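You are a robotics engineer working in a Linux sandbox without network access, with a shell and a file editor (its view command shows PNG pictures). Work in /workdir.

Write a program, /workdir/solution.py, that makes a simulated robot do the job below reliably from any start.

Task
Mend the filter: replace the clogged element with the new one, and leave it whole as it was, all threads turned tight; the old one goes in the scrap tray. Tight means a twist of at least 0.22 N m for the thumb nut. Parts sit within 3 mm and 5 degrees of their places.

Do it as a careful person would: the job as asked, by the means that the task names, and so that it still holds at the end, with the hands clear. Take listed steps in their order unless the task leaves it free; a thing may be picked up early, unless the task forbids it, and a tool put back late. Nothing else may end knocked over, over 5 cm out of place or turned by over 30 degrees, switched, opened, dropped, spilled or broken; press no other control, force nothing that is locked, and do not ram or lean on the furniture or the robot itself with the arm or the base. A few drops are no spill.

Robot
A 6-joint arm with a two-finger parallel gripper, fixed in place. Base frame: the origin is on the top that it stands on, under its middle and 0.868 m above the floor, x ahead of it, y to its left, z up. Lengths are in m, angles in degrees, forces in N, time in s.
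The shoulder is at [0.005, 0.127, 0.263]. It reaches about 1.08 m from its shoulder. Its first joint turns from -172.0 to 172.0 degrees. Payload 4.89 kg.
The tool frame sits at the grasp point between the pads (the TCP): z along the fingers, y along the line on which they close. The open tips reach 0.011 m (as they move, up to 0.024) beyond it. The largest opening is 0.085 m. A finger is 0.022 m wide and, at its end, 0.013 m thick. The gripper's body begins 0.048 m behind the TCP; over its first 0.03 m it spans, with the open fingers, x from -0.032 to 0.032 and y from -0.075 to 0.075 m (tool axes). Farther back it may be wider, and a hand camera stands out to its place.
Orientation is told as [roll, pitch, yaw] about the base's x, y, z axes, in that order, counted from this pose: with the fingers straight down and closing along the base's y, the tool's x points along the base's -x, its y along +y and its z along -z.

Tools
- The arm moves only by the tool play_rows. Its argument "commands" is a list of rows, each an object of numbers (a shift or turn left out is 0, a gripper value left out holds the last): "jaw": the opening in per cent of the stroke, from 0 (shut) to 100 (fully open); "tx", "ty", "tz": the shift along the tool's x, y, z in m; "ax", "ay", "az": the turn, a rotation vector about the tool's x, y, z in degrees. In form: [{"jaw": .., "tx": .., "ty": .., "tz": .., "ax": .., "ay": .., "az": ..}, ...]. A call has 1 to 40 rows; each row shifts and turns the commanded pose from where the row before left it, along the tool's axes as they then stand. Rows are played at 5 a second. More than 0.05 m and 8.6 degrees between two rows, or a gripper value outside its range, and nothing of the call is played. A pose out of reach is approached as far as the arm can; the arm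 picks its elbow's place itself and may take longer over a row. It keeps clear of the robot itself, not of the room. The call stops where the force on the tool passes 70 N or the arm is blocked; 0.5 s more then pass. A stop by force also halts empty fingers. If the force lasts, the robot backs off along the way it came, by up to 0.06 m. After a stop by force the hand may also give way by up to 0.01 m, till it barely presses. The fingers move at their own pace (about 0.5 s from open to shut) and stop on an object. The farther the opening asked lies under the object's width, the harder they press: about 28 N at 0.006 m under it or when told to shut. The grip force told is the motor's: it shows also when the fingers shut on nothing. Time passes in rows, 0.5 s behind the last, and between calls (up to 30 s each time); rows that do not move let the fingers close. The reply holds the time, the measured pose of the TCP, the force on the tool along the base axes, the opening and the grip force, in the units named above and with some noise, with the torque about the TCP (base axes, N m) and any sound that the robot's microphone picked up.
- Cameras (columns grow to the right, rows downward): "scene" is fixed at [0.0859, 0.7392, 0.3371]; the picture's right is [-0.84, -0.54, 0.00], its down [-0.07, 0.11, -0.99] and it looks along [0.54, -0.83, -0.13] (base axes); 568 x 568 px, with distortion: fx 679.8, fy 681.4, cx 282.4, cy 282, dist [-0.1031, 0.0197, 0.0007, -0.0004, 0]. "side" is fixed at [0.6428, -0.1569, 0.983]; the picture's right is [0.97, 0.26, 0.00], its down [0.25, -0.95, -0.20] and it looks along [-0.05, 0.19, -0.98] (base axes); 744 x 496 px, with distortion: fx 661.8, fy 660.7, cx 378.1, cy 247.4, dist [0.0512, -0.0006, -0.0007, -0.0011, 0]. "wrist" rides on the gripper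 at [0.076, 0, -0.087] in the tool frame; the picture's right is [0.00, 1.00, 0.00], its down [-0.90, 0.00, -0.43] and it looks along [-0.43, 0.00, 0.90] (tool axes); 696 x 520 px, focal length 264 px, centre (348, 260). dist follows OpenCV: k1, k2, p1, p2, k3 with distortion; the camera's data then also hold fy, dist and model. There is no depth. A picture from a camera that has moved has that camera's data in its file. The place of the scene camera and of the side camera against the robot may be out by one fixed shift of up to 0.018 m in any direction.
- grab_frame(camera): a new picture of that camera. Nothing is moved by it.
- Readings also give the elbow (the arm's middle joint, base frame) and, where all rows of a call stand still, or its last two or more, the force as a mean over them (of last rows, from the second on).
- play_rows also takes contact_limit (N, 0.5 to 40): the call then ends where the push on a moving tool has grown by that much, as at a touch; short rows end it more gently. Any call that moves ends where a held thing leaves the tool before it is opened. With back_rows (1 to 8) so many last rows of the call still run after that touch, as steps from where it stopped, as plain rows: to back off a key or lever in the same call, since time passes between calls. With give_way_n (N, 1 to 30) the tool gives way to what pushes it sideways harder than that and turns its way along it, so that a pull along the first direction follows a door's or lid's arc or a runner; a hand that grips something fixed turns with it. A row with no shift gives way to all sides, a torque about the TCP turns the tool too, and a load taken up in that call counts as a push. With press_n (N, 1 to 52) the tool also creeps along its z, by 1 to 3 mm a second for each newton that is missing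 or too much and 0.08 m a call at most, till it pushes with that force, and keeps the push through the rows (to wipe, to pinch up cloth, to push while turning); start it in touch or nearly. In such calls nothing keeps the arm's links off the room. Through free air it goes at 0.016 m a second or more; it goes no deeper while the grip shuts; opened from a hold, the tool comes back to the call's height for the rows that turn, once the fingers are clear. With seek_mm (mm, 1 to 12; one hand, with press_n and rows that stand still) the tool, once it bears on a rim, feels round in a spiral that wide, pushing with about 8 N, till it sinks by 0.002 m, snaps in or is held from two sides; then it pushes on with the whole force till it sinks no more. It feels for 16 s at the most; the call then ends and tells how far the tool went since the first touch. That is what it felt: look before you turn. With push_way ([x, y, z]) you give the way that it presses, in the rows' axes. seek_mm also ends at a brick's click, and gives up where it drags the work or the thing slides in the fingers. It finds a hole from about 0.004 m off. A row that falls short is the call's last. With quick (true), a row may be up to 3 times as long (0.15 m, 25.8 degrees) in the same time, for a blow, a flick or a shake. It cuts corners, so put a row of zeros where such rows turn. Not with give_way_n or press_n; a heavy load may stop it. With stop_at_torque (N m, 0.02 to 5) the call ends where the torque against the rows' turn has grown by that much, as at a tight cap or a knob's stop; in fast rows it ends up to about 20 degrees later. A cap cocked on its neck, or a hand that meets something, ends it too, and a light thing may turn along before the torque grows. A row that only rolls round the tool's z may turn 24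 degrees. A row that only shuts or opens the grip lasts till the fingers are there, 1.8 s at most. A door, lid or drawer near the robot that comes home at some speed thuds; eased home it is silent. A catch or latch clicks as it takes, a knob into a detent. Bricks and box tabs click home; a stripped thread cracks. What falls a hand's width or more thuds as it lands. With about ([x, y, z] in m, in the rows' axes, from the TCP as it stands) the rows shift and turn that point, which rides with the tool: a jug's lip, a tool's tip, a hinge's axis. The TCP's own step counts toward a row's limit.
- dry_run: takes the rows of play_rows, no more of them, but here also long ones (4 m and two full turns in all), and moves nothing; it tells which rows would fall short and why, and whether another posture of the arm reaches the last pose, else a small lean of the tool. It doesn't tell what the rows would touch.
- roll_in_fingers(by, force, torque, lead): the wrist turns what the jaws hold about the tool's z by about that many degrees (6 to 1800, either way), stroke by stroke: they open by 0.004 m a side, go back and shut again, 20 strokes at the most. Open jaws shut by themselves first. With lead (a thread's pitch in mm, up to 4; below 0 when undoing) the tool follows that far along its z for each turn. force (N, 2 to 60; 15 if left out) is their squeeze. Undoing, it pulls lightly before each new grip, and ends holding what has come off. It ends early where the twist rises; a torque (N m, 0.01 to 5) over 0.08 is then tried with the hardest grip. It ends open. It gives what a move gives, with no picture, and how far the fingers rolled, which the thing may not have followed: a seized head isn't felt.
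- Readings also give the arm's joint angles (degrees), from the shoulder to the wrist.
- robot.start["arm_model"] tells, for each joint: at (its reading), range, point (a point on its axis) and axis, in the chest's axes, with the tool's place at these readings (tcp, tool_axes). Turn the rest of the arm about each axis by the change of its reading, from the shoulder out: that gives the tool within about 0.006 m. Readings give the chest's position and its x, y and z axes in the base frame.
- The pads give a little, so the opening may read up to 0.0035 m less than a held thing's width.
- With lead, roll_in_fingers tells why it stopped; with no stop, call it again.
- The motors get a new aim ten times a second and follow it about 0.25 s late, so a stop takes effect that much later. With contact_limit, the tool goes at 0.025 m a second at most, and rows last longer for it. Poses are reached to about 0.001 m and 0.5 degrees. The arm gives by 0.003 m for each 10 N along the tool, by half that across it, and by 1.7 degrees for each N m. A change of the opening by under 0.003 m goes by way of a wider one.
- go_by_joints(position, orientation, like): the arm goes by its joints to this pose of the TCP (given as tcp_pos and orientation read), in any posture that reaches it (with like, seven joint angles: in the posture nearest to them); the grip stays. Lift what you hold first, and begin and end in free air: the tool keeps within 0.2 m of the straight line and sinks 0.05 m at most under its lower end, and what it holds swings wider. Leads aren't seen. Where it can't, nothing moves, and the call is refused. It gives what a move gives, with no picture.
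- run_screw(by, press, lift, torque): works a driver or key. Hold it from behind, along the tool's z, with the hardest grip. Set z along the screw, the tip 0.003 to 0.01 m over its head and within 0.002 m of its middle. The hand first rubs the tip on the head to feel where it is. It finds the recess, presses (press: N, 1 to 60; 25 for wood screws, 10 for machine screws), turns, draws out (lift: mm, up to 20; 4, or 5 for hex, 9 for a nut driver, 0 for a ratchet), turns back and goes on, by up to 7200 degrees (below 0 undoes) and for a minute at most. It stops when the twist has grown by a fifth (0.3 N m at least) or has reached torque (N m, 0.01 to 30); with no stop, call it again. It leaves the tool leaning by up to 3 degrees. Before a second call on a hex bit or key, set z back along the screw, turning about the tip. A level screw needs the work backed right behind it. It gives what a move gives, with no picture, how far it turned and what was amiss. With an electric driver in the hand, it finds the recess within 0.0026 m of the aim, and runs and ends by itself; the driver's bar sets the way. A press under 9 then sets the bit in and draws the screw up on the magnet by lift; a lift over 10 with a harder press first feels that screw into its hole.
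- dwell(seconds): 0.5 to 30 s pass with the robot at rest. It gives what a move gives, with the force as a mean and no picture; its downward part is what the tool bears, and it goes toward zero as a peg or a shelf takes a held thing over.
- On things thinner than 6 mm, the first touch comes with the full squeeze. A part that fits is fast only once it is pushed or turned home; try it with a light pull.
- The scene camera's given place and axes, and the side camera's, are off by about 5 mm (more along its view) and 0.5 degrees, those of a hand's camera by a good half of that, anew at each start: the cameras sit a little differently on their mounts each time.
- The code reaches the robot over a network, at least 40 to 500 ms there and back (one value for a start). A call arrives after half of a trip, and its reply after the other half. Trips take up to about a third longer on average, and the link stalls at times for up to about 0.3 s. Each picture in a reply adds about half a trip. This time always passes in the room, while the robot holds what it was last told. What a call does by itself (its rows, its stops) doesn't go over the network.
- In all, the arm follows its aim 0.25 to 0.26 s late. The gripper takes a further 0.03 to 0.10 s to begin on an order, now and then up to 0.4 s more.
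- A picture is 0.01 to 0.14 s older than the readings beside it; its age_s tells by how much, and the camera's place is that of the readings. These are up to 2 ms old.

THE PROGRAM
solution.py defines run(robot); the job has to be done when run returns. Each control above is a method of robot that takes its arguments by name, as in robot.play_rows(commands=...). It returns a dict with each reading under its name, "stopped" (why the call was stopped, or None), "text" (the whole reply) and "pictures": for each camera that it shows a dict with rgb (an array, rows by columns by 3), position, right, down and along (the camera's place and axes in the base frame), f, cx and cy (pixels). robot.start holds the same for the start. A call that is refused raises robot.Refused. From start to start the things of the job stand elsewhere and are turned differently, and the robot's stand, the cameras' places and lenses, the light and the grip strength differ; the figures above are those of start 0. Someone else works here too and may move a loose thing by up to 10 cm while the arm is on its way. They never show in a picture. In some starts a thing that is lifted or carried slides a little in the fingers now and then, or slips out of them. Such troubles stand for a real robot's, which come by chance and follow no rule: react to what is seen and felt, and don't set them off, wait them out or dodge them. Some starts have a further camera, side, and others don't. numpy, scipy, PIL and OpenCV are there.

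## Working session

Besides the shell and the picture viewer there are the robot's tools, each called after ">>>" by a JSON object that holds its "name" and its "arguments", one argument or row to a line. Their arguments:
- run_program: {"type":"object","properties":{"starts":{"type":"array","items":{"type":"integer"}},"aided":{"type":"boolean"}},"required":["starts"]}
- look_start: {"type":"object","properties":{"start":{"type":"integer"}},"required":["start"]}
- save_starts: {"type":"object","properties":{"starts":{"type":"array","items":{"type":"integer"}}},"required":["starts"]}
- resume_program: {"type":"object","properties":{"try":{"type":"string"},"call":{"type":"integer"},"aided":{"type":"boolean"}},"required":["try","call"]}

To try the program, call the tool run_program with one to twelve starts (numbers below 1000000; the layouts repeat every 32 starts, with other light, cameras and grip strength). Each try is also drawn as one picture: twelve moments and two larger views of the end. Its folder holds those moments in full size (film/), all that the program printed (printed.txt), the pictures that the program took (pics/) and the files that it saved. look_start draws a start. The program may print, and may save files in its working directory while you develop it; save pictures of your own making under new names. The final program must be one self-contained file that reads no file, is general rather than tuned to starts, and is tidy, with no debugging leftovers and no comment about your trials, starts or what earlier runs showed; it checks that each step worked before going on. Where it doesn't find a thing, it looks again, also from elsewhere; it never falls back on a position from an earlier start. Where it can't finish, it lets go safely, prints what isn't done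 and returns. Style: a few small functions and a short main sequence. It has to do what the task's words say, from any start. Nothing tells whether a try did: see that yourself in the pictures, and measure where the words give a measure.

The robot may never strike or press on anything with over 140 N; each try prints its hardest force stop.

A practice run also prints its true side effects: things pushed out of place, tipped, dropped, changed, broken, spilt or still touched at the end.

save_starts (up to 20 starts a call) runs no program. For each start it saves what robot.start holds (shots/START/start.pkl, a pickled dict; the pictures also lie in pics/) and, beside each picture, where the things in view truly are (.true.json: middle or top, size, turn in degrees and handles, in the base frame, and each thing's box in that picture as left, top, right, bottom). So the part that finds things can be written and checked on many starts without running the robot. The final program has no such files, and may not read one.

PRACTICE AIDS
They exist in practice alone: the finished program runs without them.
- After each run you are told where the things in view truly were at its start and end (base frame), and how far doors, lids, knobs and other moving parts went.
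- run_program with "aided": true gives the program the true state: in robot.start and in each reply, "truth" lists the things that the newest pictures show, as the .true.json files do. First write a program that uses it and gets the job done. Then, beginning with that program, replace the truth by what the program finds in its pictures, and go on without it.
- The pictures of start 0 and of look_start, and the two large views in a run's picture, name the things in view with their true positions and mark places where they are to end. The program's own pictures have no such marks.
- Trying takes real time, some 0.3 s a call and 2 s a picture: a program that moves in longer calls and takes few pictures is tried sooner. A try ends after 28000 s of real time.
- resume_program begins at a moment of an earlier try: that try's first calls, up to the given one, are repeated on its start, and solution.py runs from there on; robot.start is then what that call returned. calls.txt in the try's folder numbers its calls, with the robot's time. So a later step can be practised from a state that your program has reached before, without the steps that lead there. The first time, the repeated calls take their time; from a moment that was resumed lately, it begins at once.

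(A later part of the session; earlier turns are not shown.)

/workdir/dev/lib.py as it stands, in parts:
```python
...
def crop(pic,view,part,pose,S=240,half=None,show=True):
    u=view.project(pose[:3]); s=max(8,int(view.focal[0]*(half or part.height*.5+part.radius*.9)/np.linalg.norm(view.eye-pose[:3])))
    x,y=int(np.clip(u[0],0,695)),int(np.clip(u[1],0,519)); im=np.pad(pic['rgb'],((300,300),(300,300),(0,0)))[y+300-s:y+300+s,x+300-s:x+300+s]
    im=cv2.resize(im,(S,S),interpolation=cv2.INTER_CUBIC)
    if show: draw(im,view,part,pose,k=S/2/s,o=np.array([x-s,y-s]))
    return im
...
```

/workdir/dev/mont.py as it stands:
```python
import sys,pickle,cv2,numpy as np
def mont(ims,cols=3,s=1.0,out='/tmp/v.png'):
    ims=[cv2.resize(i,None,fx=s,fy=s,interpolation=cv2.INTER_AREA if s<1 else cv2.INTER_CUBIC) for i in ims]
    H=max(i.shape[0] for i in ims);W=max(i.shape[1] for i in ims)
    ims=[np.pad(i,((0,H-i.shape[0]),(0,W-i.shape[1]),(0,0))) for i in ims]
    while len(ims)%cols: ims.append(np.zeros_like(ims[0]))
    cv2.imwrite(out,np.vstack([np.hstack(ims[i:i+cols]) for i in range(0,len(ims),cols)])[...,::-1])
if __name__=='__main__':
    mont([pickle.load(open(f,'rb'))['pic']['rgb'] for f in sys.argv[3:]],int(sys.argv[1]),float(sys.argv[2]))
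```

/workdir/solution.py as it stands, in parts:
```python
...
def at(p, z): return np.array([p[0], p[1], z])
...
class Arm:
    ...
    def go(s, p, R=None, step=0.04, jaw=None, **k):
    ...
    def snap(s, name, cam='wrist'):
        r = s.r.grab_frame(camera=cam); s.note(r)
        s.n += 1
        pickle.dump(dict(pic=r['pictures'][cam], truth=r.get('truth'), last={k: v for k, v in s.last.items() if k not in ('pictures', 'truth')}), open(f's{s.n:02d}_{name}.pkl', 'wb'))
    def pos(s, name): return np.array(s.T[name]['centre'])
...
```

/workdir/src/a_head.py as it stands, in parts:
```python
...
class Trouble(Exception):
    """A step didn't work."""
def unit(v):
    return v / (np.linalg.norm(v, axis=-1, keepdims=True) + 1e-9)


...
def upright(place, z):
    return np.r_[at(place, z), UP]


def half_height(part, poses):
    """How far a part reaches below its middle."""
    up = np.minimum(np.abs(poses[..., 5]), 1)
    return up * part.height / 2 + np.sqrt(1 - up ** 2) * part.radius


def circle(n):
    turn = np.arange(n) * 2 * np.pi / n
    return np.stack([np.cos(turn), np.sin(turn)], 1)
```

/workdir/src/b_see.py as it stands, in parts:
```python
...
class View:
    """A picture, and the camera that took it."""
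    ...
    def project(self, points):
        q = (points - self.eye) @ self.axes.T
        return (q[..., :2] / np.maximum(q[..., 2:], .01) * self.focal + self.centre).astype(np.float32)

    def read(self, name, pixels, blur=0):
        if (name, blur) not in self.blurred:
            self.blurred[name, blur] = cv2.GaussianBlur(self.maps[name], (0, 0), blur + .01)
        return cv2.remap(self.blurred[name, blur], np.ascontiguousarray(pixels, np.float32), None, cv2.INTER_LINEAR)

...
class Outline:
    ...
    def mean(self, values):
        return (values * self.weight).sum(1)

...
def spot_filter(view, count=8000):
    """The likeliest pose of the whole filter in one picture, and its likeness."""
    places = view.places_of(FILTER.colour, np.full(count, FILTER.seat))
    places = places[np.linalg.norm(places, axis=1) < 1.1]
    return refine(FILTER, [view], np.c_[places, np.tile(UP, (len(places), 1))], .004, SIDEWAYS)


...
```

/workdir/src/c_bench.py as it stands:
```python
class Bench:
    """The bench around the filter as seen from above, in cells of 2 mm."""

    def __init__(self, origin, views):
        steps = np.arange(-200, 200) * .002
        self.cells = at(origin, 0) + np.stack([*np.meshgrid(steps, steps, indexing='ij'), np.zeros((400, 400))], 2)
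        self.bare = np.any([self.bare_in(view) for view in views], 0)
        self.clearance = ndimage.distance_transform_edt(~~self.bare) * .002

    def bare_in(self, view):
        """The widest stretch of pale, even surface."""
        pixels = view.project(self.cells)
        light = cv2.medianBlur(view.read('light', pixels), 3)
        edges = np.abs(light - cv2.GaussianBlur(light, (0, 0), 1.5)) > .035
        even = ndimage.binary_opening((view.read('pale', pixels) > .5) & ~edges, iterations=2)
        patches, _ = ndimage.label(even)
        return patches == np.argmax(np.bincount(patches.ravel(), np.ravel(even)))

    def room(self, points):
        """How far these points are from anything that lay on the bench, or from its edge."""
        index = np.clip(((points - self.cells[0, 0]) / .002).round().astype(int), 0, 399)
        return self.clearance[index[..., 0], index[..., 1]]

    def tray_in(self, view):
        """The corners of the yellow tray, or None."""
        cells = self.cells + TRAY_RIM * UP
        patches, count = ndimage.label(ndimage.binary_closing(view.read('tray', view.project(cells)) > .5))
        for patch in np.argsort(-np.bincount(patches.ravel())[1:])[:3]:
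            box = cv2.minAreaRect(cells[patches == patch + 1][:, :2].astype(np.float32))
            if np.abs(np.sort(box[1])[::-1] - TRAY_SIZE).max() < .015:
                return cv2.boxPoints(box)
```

View /tmp/v.png

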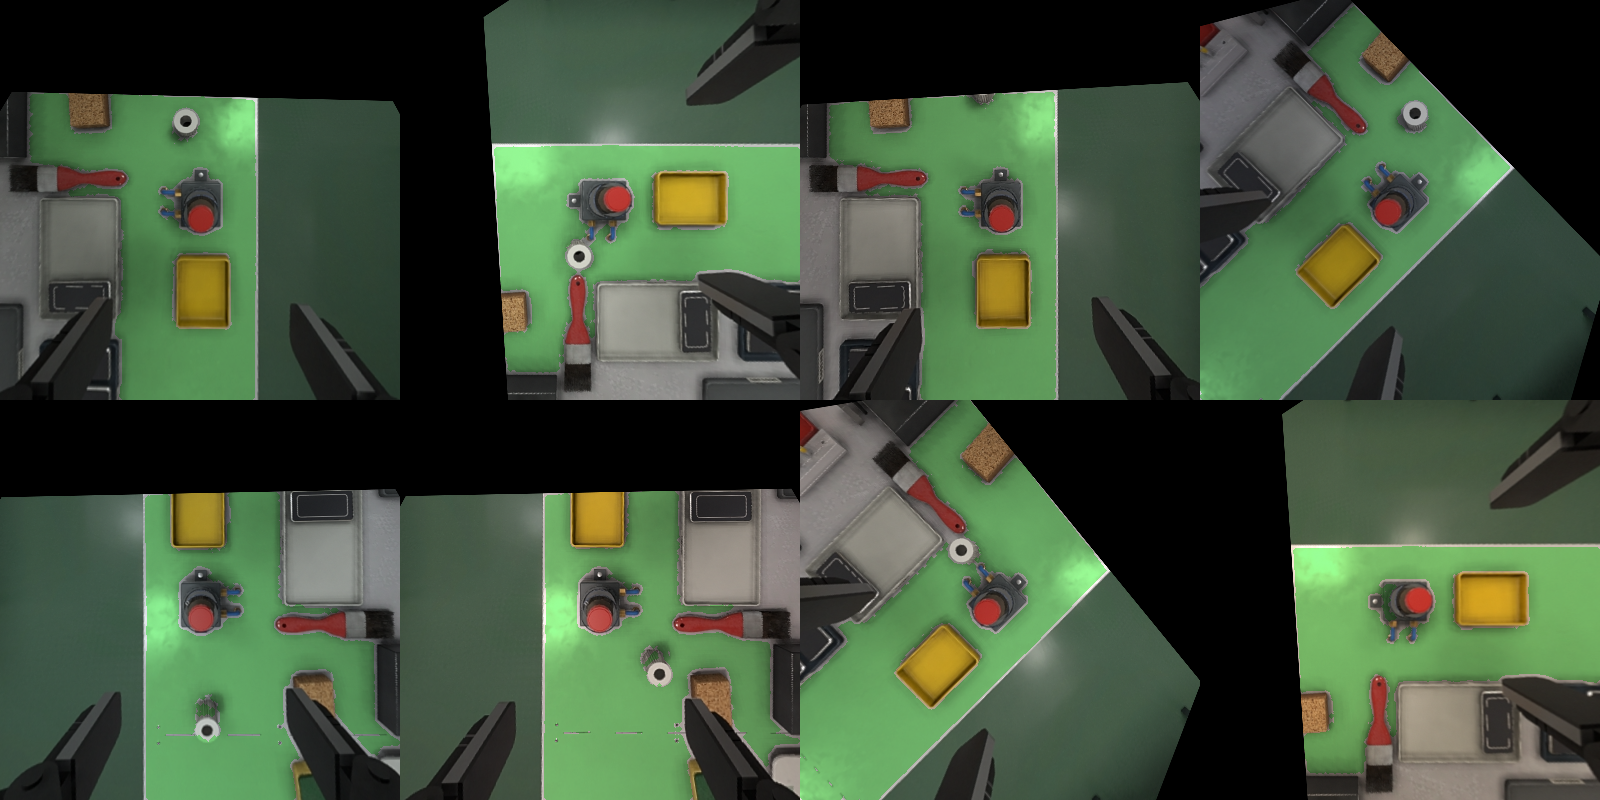

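```bash
cd /workdir; python - <<'E'
s=open('src/c_bench.py').read()
s=s.replace("""        self.bare = np.any([self.bare_in(view) for view in views], 0)
        self.clearance = ndimage.distance_transform_edt(~~self.bare) * .002
""","""        self.bare = np.any([self.bare_in(view) for view in views], 0)
        self.clearance = ndimage.distance_transform_edt(self.bare) * .002
        pale = np.max([view.read('pale', view.project(self.cells)) for view in views], 0)
        self.brink = cv2.GaussianBlur(1 - pale, (0, 0), 40)
""").replace('''    def room(self, points):
        """How far these points are from anything that lay on the bench, or from its edge."""
        index = np.clip(((points - self.cells[0, 0]) / .002).round().astype(int), 0, 399)
        return self.clearance[index[..., 0], index[..., 1]]
''','''    def index(self, points):
        cell = np.clip(((points - self.cells[0, 0]) / .002).round().astype(int), 0, 399)
        return cell[..., 0], cell[..., 1]
''').replace("patches, count =","patches, _ =").replace('''    """The bench around the filter as seen from above, in cells of 2 mm."""
''','''    """The bench around the filter in cells of 2 mm: how clear each is, and how near to the brink."""
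''')
open('src/c_bench.py','w').write(s)
E
cat > src/d_arm.py <<'E'

# ---------------------------------------------------------------- moving

SHOULDER = np.array([.06, 0, .263])
# The ways the tool may point to look at something, and the ways to hold a part: its pose in the tool's axes.
LEANS = np.array([np.r_[way * np.sin(lean), -np.cos(lean)] for lean in np.radians(range(0, 50, 5)) for way in circle(12)])
HOLDS = np.array([[x, 0, z, np.sin(pitch), 0, -np.cos(pitch)] for pitch in np.radians(range(-140, 141, 10))
                  for x in (0, -.007, .007) for z in (.01, .013, .016, .019)])
# Balls that stand for the hand (x, y, z, radius), and how far each goes out with the fingers.
HAND = np.array([[x, y * .006, .0165, .006, y] for x in (-.006, .006) for y in (-1, 1)]
                + [[0, y * out, z, r, y] for out, z, r in ((.008, -.005, .012), (.016, -.035, .016)) for y in (-1, 1)]
                + [[0, y * .053, -.065, .022, 0] for y in (-1, 1)]
                + [[0, 0, -.085, .04, 0], [0, 0, -.16, .045, 0], [.076, 0, -.1, .03, 0], [-.06, 0, -.1, .03, 0]])
Posture = namedtuple('Posture', 'pan lift stretch link wrist')


def posture(tcp, along):
    """How the arm stands with the tool at these places, pointing these ways."""
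    hub = tcp - .242 * along - SHOULDER
    pan = np.arctan2(hub[..., 1], hub[..., 0]) - np.arcsin(np.minimum(.134 / np.hypot(hub[..., 0], hub[..., 1]), 1))
    left = np.stack([-np.sin(pan), np.cos(pan), 0 * pan], -1)
    link = unit(np.cross(left, along))
    forearm = hub + .1 * link - .134 * left
    stretch = np.linalg.norm(forearm, axis=-1)
    lift = np.arccos(forearm[..., 2] / stretch) - np.arccos(np.clip((stretch ** 2 + .027) / .85 / stretch, -1, 1))
    wrist = np.stack([hub, hub + .1 * link, forearm], -2) + SHOULDER
    return Posture(np.degrees(pan), np.degrees(lift), stretch, link, wrist)


def tool_axes(tcp, along, roll):
    """The tool's axes where it points along a way and its last joint reads roll."""
    link, roll = posture(tcp, along).link, np.radians(roll)[..., None]
    x = np.cos(roll) * link + np.sin(roll) * np.cross(along, link)
    return np.stack([x, np.cross(along, x), along], -1)


def roll_of(tcp, axes):
    link = posture(tcp, axes[..., 2]).link
    return np.degrees(np.arctan2(-(axes[..., 1] * link).sum(-1), (axes[..., 0] * link).sum(-1)))


def carried(hold, tcp, axes):
    """The pose of a part that is held so."""
    return np.concatenate([tcp + axes @ hold[:3], axes @ hold[3:]], -1)


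def hands(holds, pose):
    """For each hold and each turn about the part's axis: the TCP and tool axes that give it this pose."""
    def frame(axis, side):
        return np.stack(np.broadcast_arrays(np.cross(side, axis), side, axis), -1)

    side = unit(np.cross(pose[3:], UP + 1e-3))
    sides = circle(24) @ [side, np.cross(pose[3:], side)]
    axes = frame(pose[3:], sides) @ frame(holds[:, 3:], [0, 1, 0]).transpose(0, 2, 1)[:, None]
    return pose[:3] - (axes @ holds[:, None, :3, None])[..., 0], axes


class Arm:
    """Moves by poses in the base frame, and keeps track of the commanded pose."""

    def __init__(self, robot):
        self.robot = robot
        self.call('dwell', seconds=.5)
        self.aim = self.tcp, self.axes

    def call(self, name, **arguments):
        try:
            reply = getattr(self.robot, name)(**arguments)
        except self.robot.Refused as refusal:
            raise Trouble(refusal)
        self.tcp, self.gap, self.reply = np.array(reply['tcp_pos']), reply['finger_gap'], reply
        self.axes = Rotation.from_euler('xyz', reply['orientation'], degrees=True).as_matrix() * [-1, 1, -1]
        return reply['stopped'] or ''

    def rows(self, poses, step):
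        tcp, axes = self.aim
        for next_tcp, next_axes in poses:
            turn = Rotation.from_matrix(axes.T @ next_axes).as_rotvec(degrees=True)
            count = int(max(np.linalg.norm(next_tcp - tcp) / step, np.linalg.norm(turn) / 8.5)) + 1
            for _ in range(count):
                yield dict(zip(('tx', 'ty', 'tz', 'ax', 'ay', 'az'), (np.r_[(next_tcp - tcp) @ axes, turn] / count).tolist()))
                axes = axes @ Rotation.from_rotvec(turn / count, degrees=True).as_matrix()
            tcp = next_tcp

    def follow(self, poses, step=.035, **options):
        """Go through these poses; False where a touch ended it first."""
        rows = list(self.rows(poses, step))
        for first in range(0, len(rows), 40):
            stopped = self.call('play_rows', commands=rows[first:first + 40], **options)
            if stopped:
                self.aim = self.tcp, self.axes
                if 'as much as was asked' in stopped:
                    return False
                raise Trouble(stopped)
        tcp, axes = poses[-1]
        miss = Rotation.from_matrix(axes.T @ self.axes)
        self.aim = tcp + .3 * (self.tcp - tcp), axes @ (miss ** .3).as_matrix()
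        return True

    def shift(self, by, **options):
        return self.follow([(self.aim[0] + by, self.aim[1])], **options)

    def lower(self, z, force):
        """Feel down to this height; False where a touch ended it first."""
        return self.shift((z - self.aim[0][2]) * UP, step=.004, contact_limit=force)

    def open_to(self, gap):
        self.call('play_rows', commands=[{'jaw': min(100, gap / .00085)}, {}])

    def roll(self, by, **options):
        """Turn the nut stroke by stroke; tells why that stopped."""
        stopped = self.call('roll_in_fingers', by=by, lead=PITCH * np.sign(by), **options)
        self.aim = self.tcp, self.axes
        return stopped

E
cat > src/e_job.py <<'E'

# ---------------------------------------------------------------- the job

SEEN = .4  # the likeness at which a part counts as seen


def over(value, limit):
    return np.maximum(value - limit, 0)


def opening(part):
    return 2 * part.radius + .022


class Job:
    """What the robot knows of the bench, and the things it can do there."""

    def __init__(self, robot):
        self.arm = Arm(robot)
        self.camera_shift = np.zeros(3)
        self.filter = self.bench = self.tray = self.held = None
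        self.where = {}

    # -- keeping clear of things

    def obstacles(self, but):
        """Upright cylinders (x, y, radius, top) for the bench, the filter, the tray's walls and the parts."""
        found = [[0, 0, 9, 0], [*self.filter[:2], BASE_RADIUS, BASE_TOP]]
        for part, pose in self.where.items():
            for end in (-1, 1) if part is not but else ():
                place = pose[:3] + end * pose[3:] * part.height / 4
                found.append([*place[:2], part.radius, pose[2] + half_height(part, pose)])
        if self.tray is not None:
            for a, b in zip(self.tray, np.roll(self.tray, 1, 0)):
                found += [[*place, .004, TRAY_RIM] for place in np.linspace(a, b, 7, endpoint=False)]
        return np.array(found + [[*self.filter[:2], .004, STUD_TOP]])

    def overlaps(self, tcp, axes, gap, but=None):
        """By how much each piece of hand, wrist and load reaches into each obstacle: sideways, and from above."""
        balls = HAND[:, :3] + np.outer(HAND[:, 4], [0, gap / 2, 0])
        places = [tcp[..., None, :] + balls @ np.swapaxes(axes, -1, -2), posture(tcp, axes[..., 2]).wrist]
        wide = tall = np.r_[HAND[:, 3], .06, .06, .06]
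        if self.held:
            part, hold = self.held
            load = carried(hold, tcp, axes)
            places.append(load[..., None, :3])
            wide, tall = np.r_[wide, part.radius + .005], np.r_[tall, half_height(part, load).max()]
        places, things = np.concatenate(places, -2).astype(np.float32), self.obstacles(but).astype(np.float32)
        room = np.hypot(places[..., :1] - things[:, 0], places[..., 1:2] - things[:, 1]) - things[:, 2]
        clutter = self.bench.clearance[self.bench.index(places)] if self.bench else np.ones(places.shape[:-1])
        room = np.concatenate([room, clutter[..., None]], -1)
        return wide[:, None] - room, np.r_[things[:, 3], .03] + tall[:, None] - places[..., 2:]

    def strain(self, tcp, axes):
        """How awkward these poses are for the arm; over 5 is out of the question."""
        along = axes[..., 2]
        arm, raised = posture(tcp, along), posture(tcp * [1, 1, 0] + .19 * UP, along)
        lean, roll = np.degrees(np.arccos(np.clip(-along[..., 2], -1, 1))), np.abs(roll_of(tcp, axes))
        # The elbow juts out to the left, where no camera looks: keep it in the lane that leads to the filter.
        astray = (arm.pan - posture(self.filter, -UP).pan + 180) % 360 - 180
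        lane = over(astray, np.where((raised.lift > 3) & (raised.lift < 28), 2, 12))
        return (lean / 50 + roll / 500 + lane / 8 + over(lean, 55) + over(roll, 150)
                + 1000 * over(np.maximum(arm.stretch, raised.stretch), .785))

    def costs(self, part, holds, pose):
        """For each hold, the best way of the hand to have a part at this pose: cost, TCP and tool axes."""
        tcp, axes = hands(holds, pose)
        cost = self.strain(tcp, axes)
        fit = cost < max(5, cost.min() + 1)
        sideways, down = self.overlaps(tcp[fit], axes[fit], opening(part), but=part)
        bumps = np.minimum(sideways + .004, down + .003)[:, :len(HAND) + 3].clip(0).max(1)
        cost[fit] += 800 * bumps[:, :-1].max(1) + 30 * bumps[:, -1]
        best = np.arange(len(holds)), cost.argmin(1)
        return cost[best], tcp[best], axes[best]

    def travel(self, tcp, axes):
        """Rise clear of everything, cross over and stop at this pose or above it."""
        ends = [np.r_[p, a[:, 2], roll_of(p, a)] for p, a in (self.arm.aim, (tcp, axes))]
        count = int(max(np.abs(ends[1] - ends[0]) / np.repeat([.025, .12, 7.5], [3, 3, 1]))) + 2
        way = np.linspace(*ends, count)
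        places, turns = way[:, :3], tool_axes(way[:, :3], unit(way[:, 3:6]), way[:, 6])
        sideways, down = self.overlaps(places, turns, self.arm.gap, but=self.held and self.held[0])
        rise = np.where(sideways > -.012, down + .012, 0).max((1, 2)).clip(0)
        places[:, 2] = ndimage.maximum_filter1d(places[:, 2] + rise, 3)
        self.arm.follow(list(zip(places, turns)))

    # -- looking

    def picture(self):
        return View(self.arm.robot.grab_frame(camera='wrist')['pictures']['wrist'], self.camera_shift)

    def look(self, point, distance, rolls=(-40, 40), aside=.04):
        """Pictures of a point from several sides, with the hand this far from it."""
        views = []
        if self.arm.gap < .08:
            self.arm.open_to(1)
        for roll in sorted(rolls, reverse=bool(roll_of(*self.arm.aim) > 0)):
            axes = tool_axes(point - distance * LEANS, LEANS, np.full(len(LEANS), roll))
            tcp = point - distance * LEANS + aside * axes[..., 0]
            best = self.strain(tcp, axes).argmin()
            self.travel(tcp[best], axes[best])
            views.append(self.picture())
        return views

    def swing(self, bearing):
        """Face a bearing with the upper arm upright, so that the elbow sweeps the least room."""
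        now = np.arctan2(*(self.arm.tcp - SHOULDER)[1::-1])
        turns = np.linspace(now, bearing, int(abs(bearing - now) / .1) + 2)
        places = SHOULDER + np.c_[.505 * np.cos(turns), .505 * np.sin(turns), np.full(len(turns), .08)]
        rolls = np.linspace(roll_of(*self.arm.aim), -15, len(turns))
        self.arm.follow(list(zip(places, tool_axes(places, np.tile(-UP, (len(turns), 1)), rolls))))

    def find_filter(self):
        """Take hints from the fixed cameras, and let the hand's camera decide."""
        hints = sorted((spot_filter(View(p)) for p in self.arm.robot.start['pictures'].values()), key=lambda hint: -hint[1])
        places = [pose[:3] for pose, score in hints if score > .06] + [self.arm.tcp]
        bearings = [np.arctan2(*(place - SHOULDER)[1::-1]) for place in places]
        for bearing in bearings + [bearings[-1] + turn for turn in (-.25, -.5, -.75, .25, .5, .75)]:
            self.swing(bearing)
            pose, score = spot_filter(self.picture())
            if score > .1:
                self.swing(np.arctan2(*(pose[:3] - SHOULDER)[1::-1]))
                return at(pose, 0)
        raise Trouble('the filter is not to be seen')

    def calibrate(self):
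        """See the nut from three sides: that gives the filter's axis and how the camera sits on the hand."""
        views = self.look(at(self.filter, NUT.seat), .035, (-85, 0, 85), aside=0)
        fits = [refine(NUT, [view], self.where[NUT], .006, ANY_WAY[:3]) for view in views]
        if min(score for _, score in fits) < SEEN:
            raise Trouble('the thumb nut is not on the filter')
        rule = np.vstack([np.c_[np.eye(3)[:, :2], -view.axes.T] for view in views])
        found = np.linalg.lstsq(rule, np.hstack([pose[:3] - NUT.seat * UP for pose, _ in fits]), rcond=None)[0]
        self.set_filter(found)
        self.camera_shift += found[2:]

    def set_filter(self, place):
        self.filter = at(place, 0)
        self.where.update({part: upright(place, part.seat) for part in (NUT, BOWL, OLD)})

    def survey(self):
        self.set_filter(self.find_filter())
        self.travel(at(self.filter, .3), self.arm.aim[1])
        self.set_filter(spot_filter(self.picture())[0])
        self.calibrate()
        views = self.look(self.filter, .3, (-85, 85), aside=0)
        self.bench = Bench(self.filter, views)
        self.find_tray(views)
        self.where[NEW] = spot(NEW, views, upright(self.filter + .1, NEW.height / 2))[0]

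    def lookouts(self, first):
        """Places to look from: over a first guess, then over the filter and along the bench."""
        ahead = unit(at(self.filter - SHOULDER, 0))
        return [at(first, 0)] + [self.filter + far * ahead for far in (0, .15, -.15, .3)]

    def find_tray(self, views=()):
        for place in self.lookouts(self.filter if self.tray is None else self.tray.mean(0)):
            for corners in map(self.bench.tray_in, views):
                if corners is not None:
                    self.tray = corners
                    return
            views = self.look(place, .22, (-60, 60))
        raise Trouble('the scrap tray is not to be seen')

    def find(self, part):
        """The part's pose: look closely where it should be, else search the bench for it."""
        def closely(guess):
            return spot(part, self.look(guess[:3], .11), guess)

        guess = self.where.pop(part)
        for place in [None] + self.lookouts(guess):
            pose = guess if place is None else spot(part, self.look(place, .26, (-70, 70)), upright(place, .03))[0]
            seen, score = closely(pose)
            if score > SEEN / 2 and np.linalg.norm(seen[:3] - pose[:3]) > .03:
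                seen, score = closely(seen)
            if score > SEEN:
                self.where[part] = seen
                return seen
        self.where[part] = guess
        raise Trouble(f'the {part.name} is not to be seen')

    # -- where things are to go

    def on_filter(self, pose):
        return np.linalg.norm(pose[:2] - self.filter[:2]) < .006 and pose[2] > BASE_TOP

    def seated(self, part, pose):
        low, high = part.seat, NUT_LOOSE if part is NUT else part.seat
        return self.on_filter(pose) and pose[5] > .99 and low - .003 < pose[2] < high + .003

    def parked(self, part, pose):
        return pose[5] > .98 and pose[2] < part.height / 2 + .005 and np.linalg.norm(pose[:3] - self.filter) > .075

    def scrapped(self, part, pose):
        self.find_tray([self.picture()])
        inside = cv2.pointPolygonTest(self.tray, pose[:2].tolist(), True)
        return inside > .015 and pose[2] - half_height(part, pose) < TRAY_FLOOR + .008

    def free_place(self, part, near):
        """A bare place on the bench with room for the fingers: close by, and well away from the brink."""
        places = self.bench.cells[::4, ::4].reshape(-1, 3)
        things = self.obstacles(part)[1:]
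        room = (np.linalg.norm(places[:, None, :2] - things[:, :2], axis=2) - things[:, 2]).min(1)
        room = np.minimum(room, self.bench.clearance[self.bench.index(places)])
        tcp, along = places + .05 * UP, np.tile(-UP, (len(places), 1))
        cost = (100 * over(part.radius + .03, room) + 4 * np.linalg.norm(places[:, :2] - near[:2], axis=1)
                + 3 * self.bench.brink[self.bench.index(places)] + .05 * RANDOM.random(len(places))
                + self.strain(tcp, tool_axes(tcp, along, np.zeros(len(places)))))
        return places[cost.argmin()]

    def resting(self, part, place):
        """The poses in which a part can be left at a place, each with its demerit."""
        inward = unit(at(SHOULDER - place, 0))
        standing = [(np.r_[place + part.height / 2 * UP, way * UP], 0) for way in ((1, -1) if part in (OLD, NEW) else (1,))]
        return standing + [(np.r_[place + part.radius * UP, Rotation.from_rotvec(turn * UP).apply(inward)], 0 if part is OLD else 4 + abs(turn))
                           for turn in (0, -.8, .8)]

    def goals(self, part, pose, goal):
        """Where to take a part next. One that doesn't stand upright is stood up on the bench first."""
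        if goal == 'tray':
            return self.resting(part, at(self.tray.mean(0), TRAY_FLOOR))
        if goal == 'filter' and pose[5] > .98 and pose[2] < part.height / 2 + .03:
            return [(upright(self.filter, NUT_LOOSE if part is NUT else part.seat), 0)]
        return self.resting(part, self.free_place(part, pose))

    # -- handling

    def pick(self, part, pose, goals):
        """Grip a part in the way that best suits both its pose and one of the goals."""
        holds = HOLDS - np.c_[part.grip * HOLDS[:, 3:], np.zeros((len(HOLDS), 3))]
        cost, tcp, axes = self.costs(part, holds, pose)
        cost += np.min([self.costs(part, holds, goal)[0] + demerit for goal, demerit in goals], 0)
        best = (cost + 30 * np.hypot(HOLDS[:, 0], HOLDS[:, 2] - .01) + .02 * RANDOM.random(len(cost))).argmin()
        hold, tcp, axes = holds[best], tcp[best], axes[best]
        self.arm.open_to(opening(part))
        self.travel(tcp, axes)
        seen, score = (pose, 1) if self.seated(part, pose) else refine(part, [self.picture()], pose, .003, SIDEWAYS)
        if score < SEEN * .75:
            raise Trouble(f'the {part.name} has moved')
        seen = upright(self.filter, pose[2]) if self.seated(part, pose) else seen
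        self.arm.follow([(at(tcp + (seen - pose)[:3], self.arm.aim[0][2]), axes)])
        if not self.arm.lower(tcp[2], 5):
            raise Trouble(f'something is in the way of the fingers at the {part.name}')
        hold = np.r_[(seen[:3] - self.arm.tcp) @ self.arm.axes * [1, 0, 1], hold[3:]]
        if part is NUT and self.seated(part, pose):
            self.unscrew()
        self.arm.open_to(0)
        if abs(self.arm.gap - 2 * part.radius) > .004:
            raise Trouble(f'the fingers missed the {part.name}')
        self.held = part, hold

    def unscrew(self):
        if not any('come off' in self.arm.roll(-1800, force=25) for _ in range(6)):
            raise Trouble('the thumb nut does not come off')

    def check_hold(self):
        """See how the part sits in the fingers now."""
        part, hold = self.held
        if self.arm.gap < part.radius:
            raise Trouble(f'the {part.name} has slipped out')
        tcp, axes = self.arm.tcp, self.arm.axes
        seen, score = refine(part, [self.picture()], carried(hold, tcp, axes), .004, np.c_[axes.T[::2], np.zeros((2, 3))])
        seen = np.r_[(seen[:3] - tcp) @ axes, hold[3:]]
        if score > SEEN * .75 and np.linalg.norm(seen - hold) > .0025:
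            self.held = part, seen

    def put(self, goals):
        """Carry the held part to the best of the goals, feel it down there and let go."""
        part, hold = self.held
        plans = [(*self.costs(part, hold[None], goal), goal, demerit) for goal, demerit in goals]
        _, (tcp,), (axes,), goal, _ = min(plans, key=lambda plan: plan[0][0] + plan[4])
        self.where[part] = goal
        self.travel(tcp, axes)
        self.check_hold()
        for _ in range(4):
            error = goal[:3] - carried(self.held[1], self.arm.tcp, self.arm.axes)[:3]
            self.arm.shift(at(error, .003))
            self.arm.lower(self.arm.tcp[2] + error[2] - .009, 4)
            short = carried(self.held[1], self.arm.tcp, self.arm.axes)[2] - goal[2]
            if short < .0025:
                break
        if short > (.003 if part is NUT and self.on_filter(goal) else .02):
            raise Trouble(f'the {part.name} does not go down')
        self.let_go()

    def let_go(self):
        part, self.held = self.held and self.held[0], None
        self.arm.open_to(opening(part) if part else self.arm.gap + .02)
        self.arm.shift(UP * max(.02, .15 - self.arm.tcp[2]))

    def recover(self):
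        """After a trouble: set down what is still held, and get the hand clear."""
        try:
            if self.held and self.arm.gap > self.held[0].radius:
                return self.put(self.resting(self.held[0], self.free_place(self.held[0], self.arm.tcp)))
        except Trouble:
            self.arm.lower(.02, 4)
        self.let_go()
        self.arm.call('dwell', seconds=2)

    def bring(self, part, goal):
        """Move a part to the 'bench', the 'tray' or the 'filter', until it is seen to be there."""
        there = dict(bench=self.parked, tray=self.scrapped, filter=self.seated)[goal]
        for _ in range(10):
            pose = self.find(part)
            if there(part, pose):
                return
            try:
                goals = self.goals(part, pose, goal)
                self.pick(part, pose, goals)
                self.put(goals)
            except Trouble as trouble:
                print(f'{part.name}: {trouble}; trying again')
                self.recover()
        raise Trouble(f'the {part.name} could not be brought to the {goal}')

    def tighten(self):
        """Screw the nut down till the wrist feels the twist, and see that it is home."""
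        tcp = at(self.filter, self.where[NUT][2] + .0175)
        self.arm.open_to(opening(NUT))
        self.travel(tcp, tool_axes(tcp, -UP, np.array(0)))
        self.arm.lower(tcp[2], 5)
        tight = any('torque asked' in self.arm.roll(1800, force=20, torque=TWIST) for _ in range(6))
        self.let_go()
        return tight and abs(self.find(NUT)[2] - NUT.seat) < .003


def run(robot):
    job = Job(robot)
    steps = [('finding the things', job.survey),
             ('taking the nut off', lambda: job.bring(NUT, 'bench')),
             ('taking the bowl off', lambda: job.bring(BOWL, 'bench')),
             ('scrapping the clogged element', lambda: job.bring(OLD, 'tray')),
             ('fitting the new element', lambda: job.bring(NEW, 'filter')),
             ('fitting the bowl', lambda: job.bring(BOWL, 'filter')),
             ('fitting the nut', lambda: job.bring(NUT, 'filter')),
             ('tightening the nut', job.tighten)]
    for done, (_, step) in enumerate(steps):
        try:
            step()
        except Trouble as trouble:
            job.recover()
            return print(f'Stopped: {trouble}. Not done:', ', '.join(name for name, _ in steps[done:]))
    print('The filter is mended.')
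E
cat > dev/harness.py <<'E'


# ======== dev harness
import pickle, time, traceback, json as _json
LOG = open('log.txt', 'w', buffering=1)
def log(*a): print(*a, file=LOG)
TN = {'thumb nut': NUT, 'filter bowl': BOWL, 'clogged element': OLD, 'element': NEW}
TRUTH = {}; PICS = []; CALLS = [0]
def mm(v): return np.round(np.asarray(v) * 1000, 1).tolist()
def r3(v): return np.round(np.asarray(v, float), 3).tolist()
class Proxy:
    def __init__(s, r): s.r = r; s.start = r.start; s.Refused = r.Refused; s.note(r.start)
    def note(s, r):
        for t in r.get('truth') or []:
            if t['name'] in TN and 'centre' in t: TRUTH[TN[t['name']]] = t
    def __getattr__(s, name):
        def f(**k):
            r = getattr(s.r, name)(**k); CALLS[0] += 1; s.note(r)
            if name == 'grab_frame':
                p = r['pictures'][k['camera']]; PICS.append(CALLS[0])
                _json.dump(dict(shift=list(JOB[0].camera_shift) if JOB else None, truth=[t for t in r.get('truth') or [] if t['name'] in TN]), open(f'f{CALLS[0]:03d}.json', 'w'))
            else:
                log(f' {CALLS[0]}', name[:4], {a: b for a, b in k.items() if a != 'commands'} or '', len(k.get('commands', [])), 't', r['time'], r['tcp_pos'], r['orientation'], 'F', r['force'], r['ft_torque'][2], 'gap', r['finger_gap'], 'j', [r['joint angles'][i] for i in (0, 1, 6)], r.get('heard', ''), r.get('fingers rolled', ''), (r['stopped'] or '')[:90])
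            return r
        return f
JOB = []
def tr(part, pose):
    t = TRUTH.get(part)
    return f"err {mm(pose[:3] - t['centre'])} tilt {np.degrees(np.arccos(np.clip(pose[5], -1, 1))):.0f}/{t['tilt']}" if t else ''
_spot = spot
def spot(part, views, guess, **k):
    t = time.time(); pose, score = _spot(part, views, guess, **k)
    log('SPOT', part.name, PICS[-len(views):], r3(pose), round(float(score), 2), tr(part, pose), f'{time.time() - t:.0f}s'); return pose, score
_refine = refine
def refine(part, views, poses, spread, ways=ANY_WAY):
    pose, score = _refine(part, views, poses, spread, ways)
    import sys
    who = sys._getframe(1).f_code.co_name
    if who in ('pick', 'check_hold', 'spot_filter', 'calibrate', 'sighted'):
        log('FIT', who, part.name, PICS[-1:], mm(pose[:3] - np.atleast_2d(poses)[0, :3]) if who != 'spot_filter' else r3(pose[:2]), round(float(score), 2), tr(part, pose))
    return pose, score
def wrap(name, show):
    f = getattr(Job, name)
    def g(self, *a, **k):
        if not JOB: JOB.append(self)
        try: r = f(self, *a, **k)
        except Trouble as e: log('TROUBLE in', name, str(e)[:100]); raise
        log(name.upper(), show(self, a, r)); return r
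    setattr(Job, name, g)
wrap('survey', lambda s, a, r: (r3(s.filter), 'shift', mm(s.camera_shift), tr(NUT, s.where[NUT])))
wrap('find_filter', lambda s, a, r: r3(r))
wrap('pick', lambda s, a, r: (a[0].name, 'hold', r3(s.held[1]), tr(a[0], carried(s.held[1], s.arm.tcp, s.arm.axes))))
wrap('put', lambda s, a, r: r3(a[0][0][0]))
wrap('bring', lambda s, a, r: (a[0].name, a[1], 'DONE'))
wrap('tighten', lambda s, a, r: r)
_run = run
def run(robot):
    try: _run(Proxy(robot))
    except Exception: log(traceback.format_exc()); raise
E
cat > dev/build.sh <<'E'
#!/bin/bash
cd /workdir; cat src/[a-x]_*.py "$@" > solution.py; python -m py_compile solution.py && wc -l solution.py
E
chmod +x dev/build.sh; dev/build.sh dev/harness.py
cat > dev/t6.py <<'E'
exec(open('/workdir/dev/lib.py').read())
E=[]
for i in range(32):
    s=pickle.load(open(f'shots/{i}/start.pkl','rb'))
    R=Rotation.from_euler('xyz',s['orientation'],degrees=True).as_matrix()*[-1,1,-1]; p=np.array(s['tcp_pos']); P=posture(p,R[:,2]); j=s['joint angles']
    E.append([P.pan-j[0],P.lift-j[1],roll_of(p,R)-j[6],np.abs(tool_axes(p,R[:,2],roll_of(p,R))-R).max()])
print(np.round(np.abs(E).max(0),3))
E
python dev/t6.py
```

```text
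773 solution.py
[0.225 0.248 0.261 0.   ]
```

>>> {"name": "run_program", "arguments": {
  "starts": [0,47],
  "aided": true
}}

```text
start 0: the program ran to its end; ended at 618 s after 167 calls; force stops 0; side effects: none; picture: runs/011_start0/film.png
truly, at the start (base frame, m): element middle [0.543, 0.017, 0.027], turned 57.0 degrees; filter bowl middle [0.7, -0.015, 0.073], turned 180.0 degrees; thumb nut middle [0.7, -0.015, 0.116], turned 180.0 degrees; clogged element middle [0.7, -0.015, 0.067], turned 180.0 degrees; scrap tray top [0.87, -0.01, 0.004], turned 180.0 degrees
truly, at the end (base frame, m): element middle [0.7, -0.015, 0.067], turned 72.0 degrees; filter bowl middle [0.7, -0.015, 0.073], turned 179.0 degrees; thumb nut middle [0.7, -0.015, 0.116], turned 152.0 degrees; clogged element middle [0.864, -0.007, 0.031], turned -180.0 degrees; scrap tray top [0.87, -0.01, 0.004], turned 180.0 degrees; scrap tray middle [0.87, -0.01, 0.011], turned 180.0 degrees; sanding block middle [0.5, -0.23, 0.015], turned -176.0 degrees; chip brush middle [0.655, -0.275, 0.008], turned -90.0 degrees; outfeed tray middle [0.81, -0.25, 0.007], turned 180.0 degrees; engraved plate middle [0.885, -0.25, 0.008], turned -179.0 degrees; top tool cabinet drawer middle [0.715, -0.042, -0.169], slid to 0.0 (shut 0.0, open 0.375)
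truly, parts that move: top tool cabinet drawer slides from 0 (shut) to 375 (open) mm: 0 at the start, 0 to 0 on the way, 0 at the end; second tool cabinet drawer slides from 0 (shut) to 375 (open) mm: 0 at the start, 0 to 0 on the way, 0 at the end; gauge lift lever turns from 0 (shut) to 50 (open) degrees: -0 at the start, -0 to -0 on the way, -0 at the end; gauge plunger slides from 0 (shut) to 26 (open) mm: -0 at the start, -0 to -0 on the way, -0 at the end; bench scale tare button slides from 0 (shut) to 2 (open) mm: -0 at the start, -0 to -0 on the way, -0 at the end
The filter is mended.

start 47: the program ran to its end; ended at 388 s after 93 calls; force stops 0; side effects: none; picture: runs/011_start47/film.png
truly, at the start (base frame, m): element middle [1.037, 0.039, 0.027], turned 107.0 degrees; filter bowl middle [0.8, 0.015, 0.073], turned 0.0 degrees; thumb nut middle [0.8, 0.015, 0.116], turned 0.0 degrees; clogged element middle [0.8, 0.015, 0.067], turned 0.0 degrees; scrap tray top [0.63, 0.01, 0.004], turned 0.0 degrees; black plate middle [0.41, 0.25, 0.008], turned -2.0 degrees; infeed tray middle [0.41, 0.25, 0.007], turned 0.0 degrees; black plate middle [0.484, 0.25, 0.008], turned 0.0 degrees; black plate middle [0.335, 0.25, 0.008], turned 1.0 degrees; engraved plate middle [0.615, 0.25, 0.008], turned 1.0 degrees; buffer tray middle [0.48, 0.44, 0.007], turned 0.0 degrees; outfeed tray middle [0.69, 0.25, 0.007], turned 0.0 degrees; engraving bit middle [0.682, 0.46, 0.032], turned 0.0 degrees
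truly, at the end (base frame, m): element middle [1.037, 0.039, 0.027], turned 107.0 degrees; filter bowl middle [0.8, 0.015, 0.073], turned 0.0 degrees; thumb nut middle [0.895, 0.063, 0.011], turned -2.0 degrees; clogged element middle [0.8, 0.015, 0.067], turned 0.0 degrees; scrap tray top [0.63, 0.01, 0.004], turned 0.0 degrees; scrap tray middle [0.63, 0.01, 0.011], turned 0.0 degrees; engraved plate middle [0.615, 0.25, 0.008], turned 1.0 degrees; black plate middle [0.484, 0.25, 0.008], turned 0.0 degrees; outfeed tray middle [0.69, 0.25, 0.007], turned 0.0 degrees; black plate middle [0.41, 0.25, 0.008], turned -2.0 degrees; infeed tray middle [0.41, 0.25, 0.007], turned 0.0 degrees; black plate middle [0.335, 0.25, 0.008], turned 1.0 degrees; chip brush middle [0.845, 0.275, 0.008], turned 90.0 degrees; buffer tray middle [0.48, 0.44, 0.007], turned 0.0 degrees; engraving bit middle [0.682, 0.46, 0.032], turned 0.0 degrees; engraving bit middle [0.714, 0.46, 0.032], turned 0.0 degrees
truly, parts that move: top tool cabinet drawer slides from 0 (shut) to 375 (open) mm: 0 at the start, 0 to 0 on the way, 0 at the end; second tool cabinet drawer slides from 0 (shut) to 375 (open) mm: 0 at the start, 0 to 0 on the way, 0 at the end; gauge lift lever turns from 0 (shut) to 50 (open) degrees: -0 at the start, -0 to -0 on the way, -0 at the end; gauge plunger slides from 0 (shut) to 26 (open) mm: -0 at the start, -0 to -0 on the way, -0 at the end
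Stopped: stopped in row 8: the arm was blocked (upper arm on something outside); the commanded pose is now the measured one. Not done: taking the bowl off, scrapping the clogged element, fitting the new element, fitting the bowl, fitting the nut, tightening the nut
```

```bash
cd /workdir; grep -v '^ ' runs/011_start0/log.txt | cut -c1-190; echo; grep -v '^ ' runs/011_start47/log.txt | cut -c1-190 | tail -n +12 | head -30;  grep -B3 -m2 'blocked' runs/011_start47/log.txt | cut -c1-220
```

```text
FIT spot_filter filter [] [0.69, 0.003] 0.31 
FIT spot_filter filter [] [0.701, -0.012] 0.45 
FIT spot_filter filter [] [0.7, -0.027] 0.27 
FIT spot_filter filter [3] [0.699, -0.013] 0.44 
FIND_FILTER [0.699, -0.013, 0.0]
FIT spot_filter filter [6] [0.699, -0.013] 0.32 
FIT calibrate thumb nut [12] [-1.7, -2.2, -2.1] 0.6 err [-3.0, -0.3, -1.6] tilt 0/0
FIT calibrate thumb nut [12] [-0.1, 0.2, -2.5] 0.74 err [-1.4, 2.1, -2.0] tilt 0/0
FIT calibrate thumb nut [12] [4.1, -0.6, -1.8] 0.74 err [2.8, 1.3, -1.3] tilt 0/0
SPOT new element [14, 16] [0.543, 0.017, 0.027, -0.0, -0.0, 1.0] 1.02 err [-0.4, 0.4, 0.0] tilt 0/0 4s
SURVEY ([0.7, -0.015, 0.0], 'shift', [-2.4, 2.3, -1.3], 'err [-0.2, 0.0, 0.5] tilt 0/0')
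SPOT thumb nut [18, 20] [0.701, -0.015, 0.115, 0.0, 0.0, 1.0] 0.66 err [1.5, 0.2, -1.1] tilt 0/0 2s
PICK ('thumb nut', 'hold', [0.002, 0.0, 0.019, 0.0, 0.0, -1.0], 'err [1.0, -1.3, 2.0] tilt 0/0')
FIT check_hold thumb nut [30] [2.6, -0.7, -3.3] 0.47 err [1.1, -0.8, -1.8] tilt 0/0
PUT [0.596, -0.055, 0.01, 0.0, 0.0, 1.0]
SPOT thumb nut [37, 39] [0.596, -0.055, 0.01, 0.0, 0.0, 1.0] 0.71 err [1.0, -0.6, -0.5] tilt 0/0 3s
BRING ('thumb nut', 'bench', 'DONE')
SPOT bowl [41, 43] [0.701, -0.015, 0.073, 0.0, 0.0, 1.0] 0.41 err [1.2, 0.5, 0.4] tilt 0/0 1s
PICK ('bowl', 'hold', [0.0, 0.0, 0.025, 0.0, 0.0, -1.0], 'err [-0.4, -0.9, 0.8] tilt 0/0')
FIT check_hold bowl [50] [-0.1, 0.0, 0.1] 0.9 err [-1.2, 1.0, -0.3] tilt 0/0
PUT [0.524, -0.071, 0.033, 0.0, 0.0, 1.0]
SPOT bowl [57, 59] [0.526, -0.072, 0.033, 0.0, 0.0, 1.0] 0.87 err [0.7, 0.1, 0.0] tilt 0/0 2s
BRING ('bowl', 'bench', 'DONE')
SPOT clogged element [61, 63] [0.702, -0.016, 0.066, 0.0, 0.0, 1.0] 0.7 err [1.6, -1.5, -1.2] tilt 0/0 2s
PICK ('clogged element', 'hold', [0.001, -0.0, 0.022, 0.0, 0.0, -1.0], 'err [0.4, 0.1, -1.0] tilt 0/0')
FIT check_hold clogged element [71] [0.2, -0.0, 1.8] 0.54 err [1.8, -1.3, -0.3] tilt 0/0
PUT [0.865, -0.009, 0.031, 0.0, 0.0, 1.0]
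SPOT clogged element [78, 80] [0.866, -0.008, 0.032, -0.046, 0.014, 0.999] 0.51 err [1.6, -0.9, 1.1] tilt 3/0 3s
BRING ('clogged element', 'tray', 'DONE')
SPOT new element [83, 85] [0.544, 0.017, 0.027, 0.0, 0.0, 1.0] 1.0 err [0.9, 0.3, 0.0] tilt 0/0 4s
FIT pick new element [88] [-0.9, 0.4, 0.0] 0.97 err [-0.0, 0.7, 0.0] tilt 0/0
PICK ('new element', 'hold', [0.0, -0.0, 0.022, 0.0, 0.0, -1.0], 'err [0.0, 0.1, 0.2] tilt 0/0')
FIT check_hold new element [93] [-1.3, 0.4, 2.5] 0.9 err [-1.3, 0.9, 2.5] tilt 0/0
PUT [0.7, -0.015, 0.067, 0.0, 0.0, 1.0]
SPOT new element [102, 104] [0.702, -0.015, 0.067, 0.0, 0.0, 1.0] 0.83 err [1.9, -0.5, -0.3] tilt 0/0 2s
BRING ('new element', 'filter', 'DONE')
SPOT bowl [106, 108] [0.525, -0.073, 0.033, 0.0, 0.0, 1.0] 0.85 err [-0.4, -0.5, 0.0] tilt 0/0 2s
FIT pick bowl [111] [0.4, 0.9, 0.0] 0.9 err [-0.0, 0.3, 0.0] tilt 0/0
PICK ('bowl', 'hold', [-0.001, -0.0, 0.025, 0.0, 0.0, -1.0], 'err [0.1, -0.5, 0.3] tilt 0/0')
FIT check_hold bowl [116] [-0.6, 0.2, -0.5] 0.77 err [1.5, -0.1, 0.2] tilt 0/0
PUT [0.7, -0.015, 0.073, 0.0, 0.0, 1.0]
SPOT bowl [129, 131] [0.7, -0.014, 0.073, 0.0, 0.0, 1.0] 0.47 err [-0.2, 1.3, 0.2] tilt 0/0 2s
BRING ('bowl', 'filter', 'DONE')
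SPOT thumb nut [133, 135] [0.596, -0.054, 0.01, 0.0, 0.0, 1.0] 0.66 err [1.2, -0.2, -0.5] tilt 0/0 3s
FIT pick thumb nut [138] [0.1, -1.4, 0.0] 0.7 err [1.4, -1.6, -0.5] tilt 0/0
PICK ('thumb nut', 'hold', [0.0, 0.0, 0.015, 0.0, 0.0, -1.0], 'err [1.0, -0.6, -0.3] tilt 0/4')
FIT check_hold thumb nut [143] [-0.4, 0.1, -4.0] 0.45 err [2.7, -0.3, -2.8] tilt 0/4
PUT [0.7, -0.015, 0.124, 0.0, 0.0, 1.0]
SPOT thumb nut [152, 154] [0.7, -0.015, 0.124, 0.0, 0.0, 1.0] 0.64 err [0.0, -0.3, 0.2] tilt 0/0 2s
BRING ('thumb nut', 'filter', 'DONE')
SPOT thumb nut [165, 167] [0.702, -0.015, 0.115, 0.0, 0.0, 1.0] 0.67 err [1.8, -0.4, -0.8] tilt 0/0 3s
TIGHTEN True

SPOT thumb nut [18, 20] [0.801, 0.015, 0.114, 0.0, 0.0, 1.0] 0.53 err [0.7, -0.1, -1.7] tilt 0/0 2s
PICK ('thumb nut', 'hold', [-0.0, -0.0, 0.02, 0.0, 0.0, -1.0], 'err [0.7, 0.2, 1.8] tilt 1/1')
FIT check_hold thumb nut [30] [3.0, -0.8, -6.0] 0.27 err [2.9, -0.2, -3.7] tilt 0/0
PUT [0.897, 0.062, 0.01, 0.0, 0.0, 1.0]
SPOT thumb nut [39, 41] [0.898, 0.062, 0.01, 0.0, 0.0, 1.0] 0.44 err [2.7, -1.5, -0.5] tilt 0/0 4s
BRING ('thumb nut', 'bench', 'DONE')
SPOT bowl [43, 45] [0.801, 0.014, 0.073, 0.0, 0.0, 1.0] 0.35 err [1.0, -1.3, -0.2] tilt 0/0 1s
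SPOT bowl [47, 49] [0.82, 0.047, 0.016, -0.214, -0.977, -0.007] 0.2 err [19.5, 32.1, -57.0] tilt 90/0 2s
SPOT bowl [51, 53] [0.798, 0.015, 0.075, 0.0, 0.0, 1.0] 0.42 err [-1.8, 0.1, 2.2] tilt 0/0 1s
SPOT bowl [55, 57] [0.798, 0.014, 0.075, 0.0, 0.0, 1.0] 0.38 err [-2.0, -1.1, 1.9] tilt 0/0 1s
SPOT bowl [59, 61] [0.8, 0.072, 0.027, 1.0, -0.025, -0.0] 0.16 err [-0.3, 57.0, -46.0] tilt 90/0 2s
SPOT bowl [63, 65] [0.8, 0.013, 0.074, 0.0, 0.0, 1.0] 0.41 err [-0.0, -1.8, 1.4] tilt 0/0 1s
SPOT bowl [67, 69] [0.8, 0.014, 0.073, 0.0, 0.0, 1.0] 0.38 err [-0.1, -0.6, 0.1] tilt 0/0 1s
SPOT bowl [71, 73] [0.799, 0.014, 0.073, 0.0, 0.0, 1.0] 0.32 err [-1.3, -0.8, -0.2] tilt 0/0 1s
SPOT bowl [75, 77] [0.801, 0.014, 0.072, 0.0, 0.0, 1.0] 0.37 err [1.0, -1.3, -0.9] tilt 0/0 1s
SPOT bowl [79, 81] [0.492, 0.196, 0.027, -0.94, 0.341, -0.0] 0.17 err [-307.6, 180.6, -46.0] tilt 90/0 2s
SPOT bowl [83, 85] [0.463, 0.191, 0.066, 0.998, 0.058, -0.007] 0.2 err [-337.3, 175.5, -6.7] tilt 90/0 2s
SPOT bowl [87, 89] [0.463, 0.192, 0.059, 0.973, 0.046, 0.228] 0.22 err [-336.8, 177.1, -14.5] tilt 77/0 1s
TROUBLE in bring stopped in row 8: the arm was blocked (upper arm on something outside); the commanded pose is now th
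 86 play  3 t 373.1 [0.434, 0.1949, 0.1798] [8.0, 6.7, -40.2] F [-0.2, 0.2, -0.3] 0.03 gap 0.0853 j [2.7, -0.5, 43.5]   
 88 play  13 t 377.2 [0.444, 0.1572, 0.1761] [4.8, 1.2, 45.4] F [-0.2, 0.2, 0.1] 0.0 gap 0.0853 j [1.8, 2.1, -43.6]   
SPOT bowl [87, 89] [0.463, 0.192, 0.059, 0.973, 0.046, 0.228] 0.22 err [-336.8, 177.1, -14.5] tilt 77/0 1s
 90 play  24 t 382.3 [0.5621, 0.1089, 0.1947] [1.0, -1.7, 46.9] F [0.0, 0.6, 0.1] -0.02 gap 0.0853 j [-3.9, 11.5, -50.9]   stopped in row 8: the arm was blocked (upper arm on something outside); the commanded pose
TROUBLE in bring stopped in row 8: the arm was blocked (upper arm on something outside); the commanded pose is now th
```

```bash
cd /workdir; cat >> dev/lib.py <<'E'
def shot(run,n):
    run=run if run.startswith('runs') else 'runs/'+run
    p=json.load(open(f'{run}/pics/{n:03d}_wrist.json')); p['rgb']=cv2.imread(f'{run}/pics/{n:03d}_wrist.png')[...,::-1].copy()
    m=json.load(open(f'{run}/f{n:03d}.json')); T={TN[t['name']]:t for t in m['truth']}
    return p,View(p,m['shift'] or (0,0,0)),T
def gray(m,k=255): return np.repeat(np.clip(m*k,0,255).astype(np.uint8)[...,None],3,2)
E
python - <<'E'
exec(open('/workdir/dev/lib.py').read())
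ims=[]
for r,n,part in (('011_start47',30,NUT),('011_start0',143,NUT),('011_start47',39,NUT),('011_start47',43,BOWL),('011_start0',129,BOWL),('011_start0',78,OLD)):
    p,v,T=shot(r,n); c=np.r_[T[part]['centre'],UP]
    ims.append((crop(p,v,part,c,300,show=False),crop(dict(rgb=gray(v.maps[part.colour],1000 if part is BOWL else 255)),v,part,c,300)))
mont([i[0] for i in ims]+[i[1] for i in ims],6)
E
```

```text
Traceback (most recent call last):
  File "<stdin>", line 4, in <module>
  File "<string>", line 25, in shot
FileNotFoundError: [Errno 2] No such file or directory: 'runs/011_start47/pics/030_wrist.json'
```

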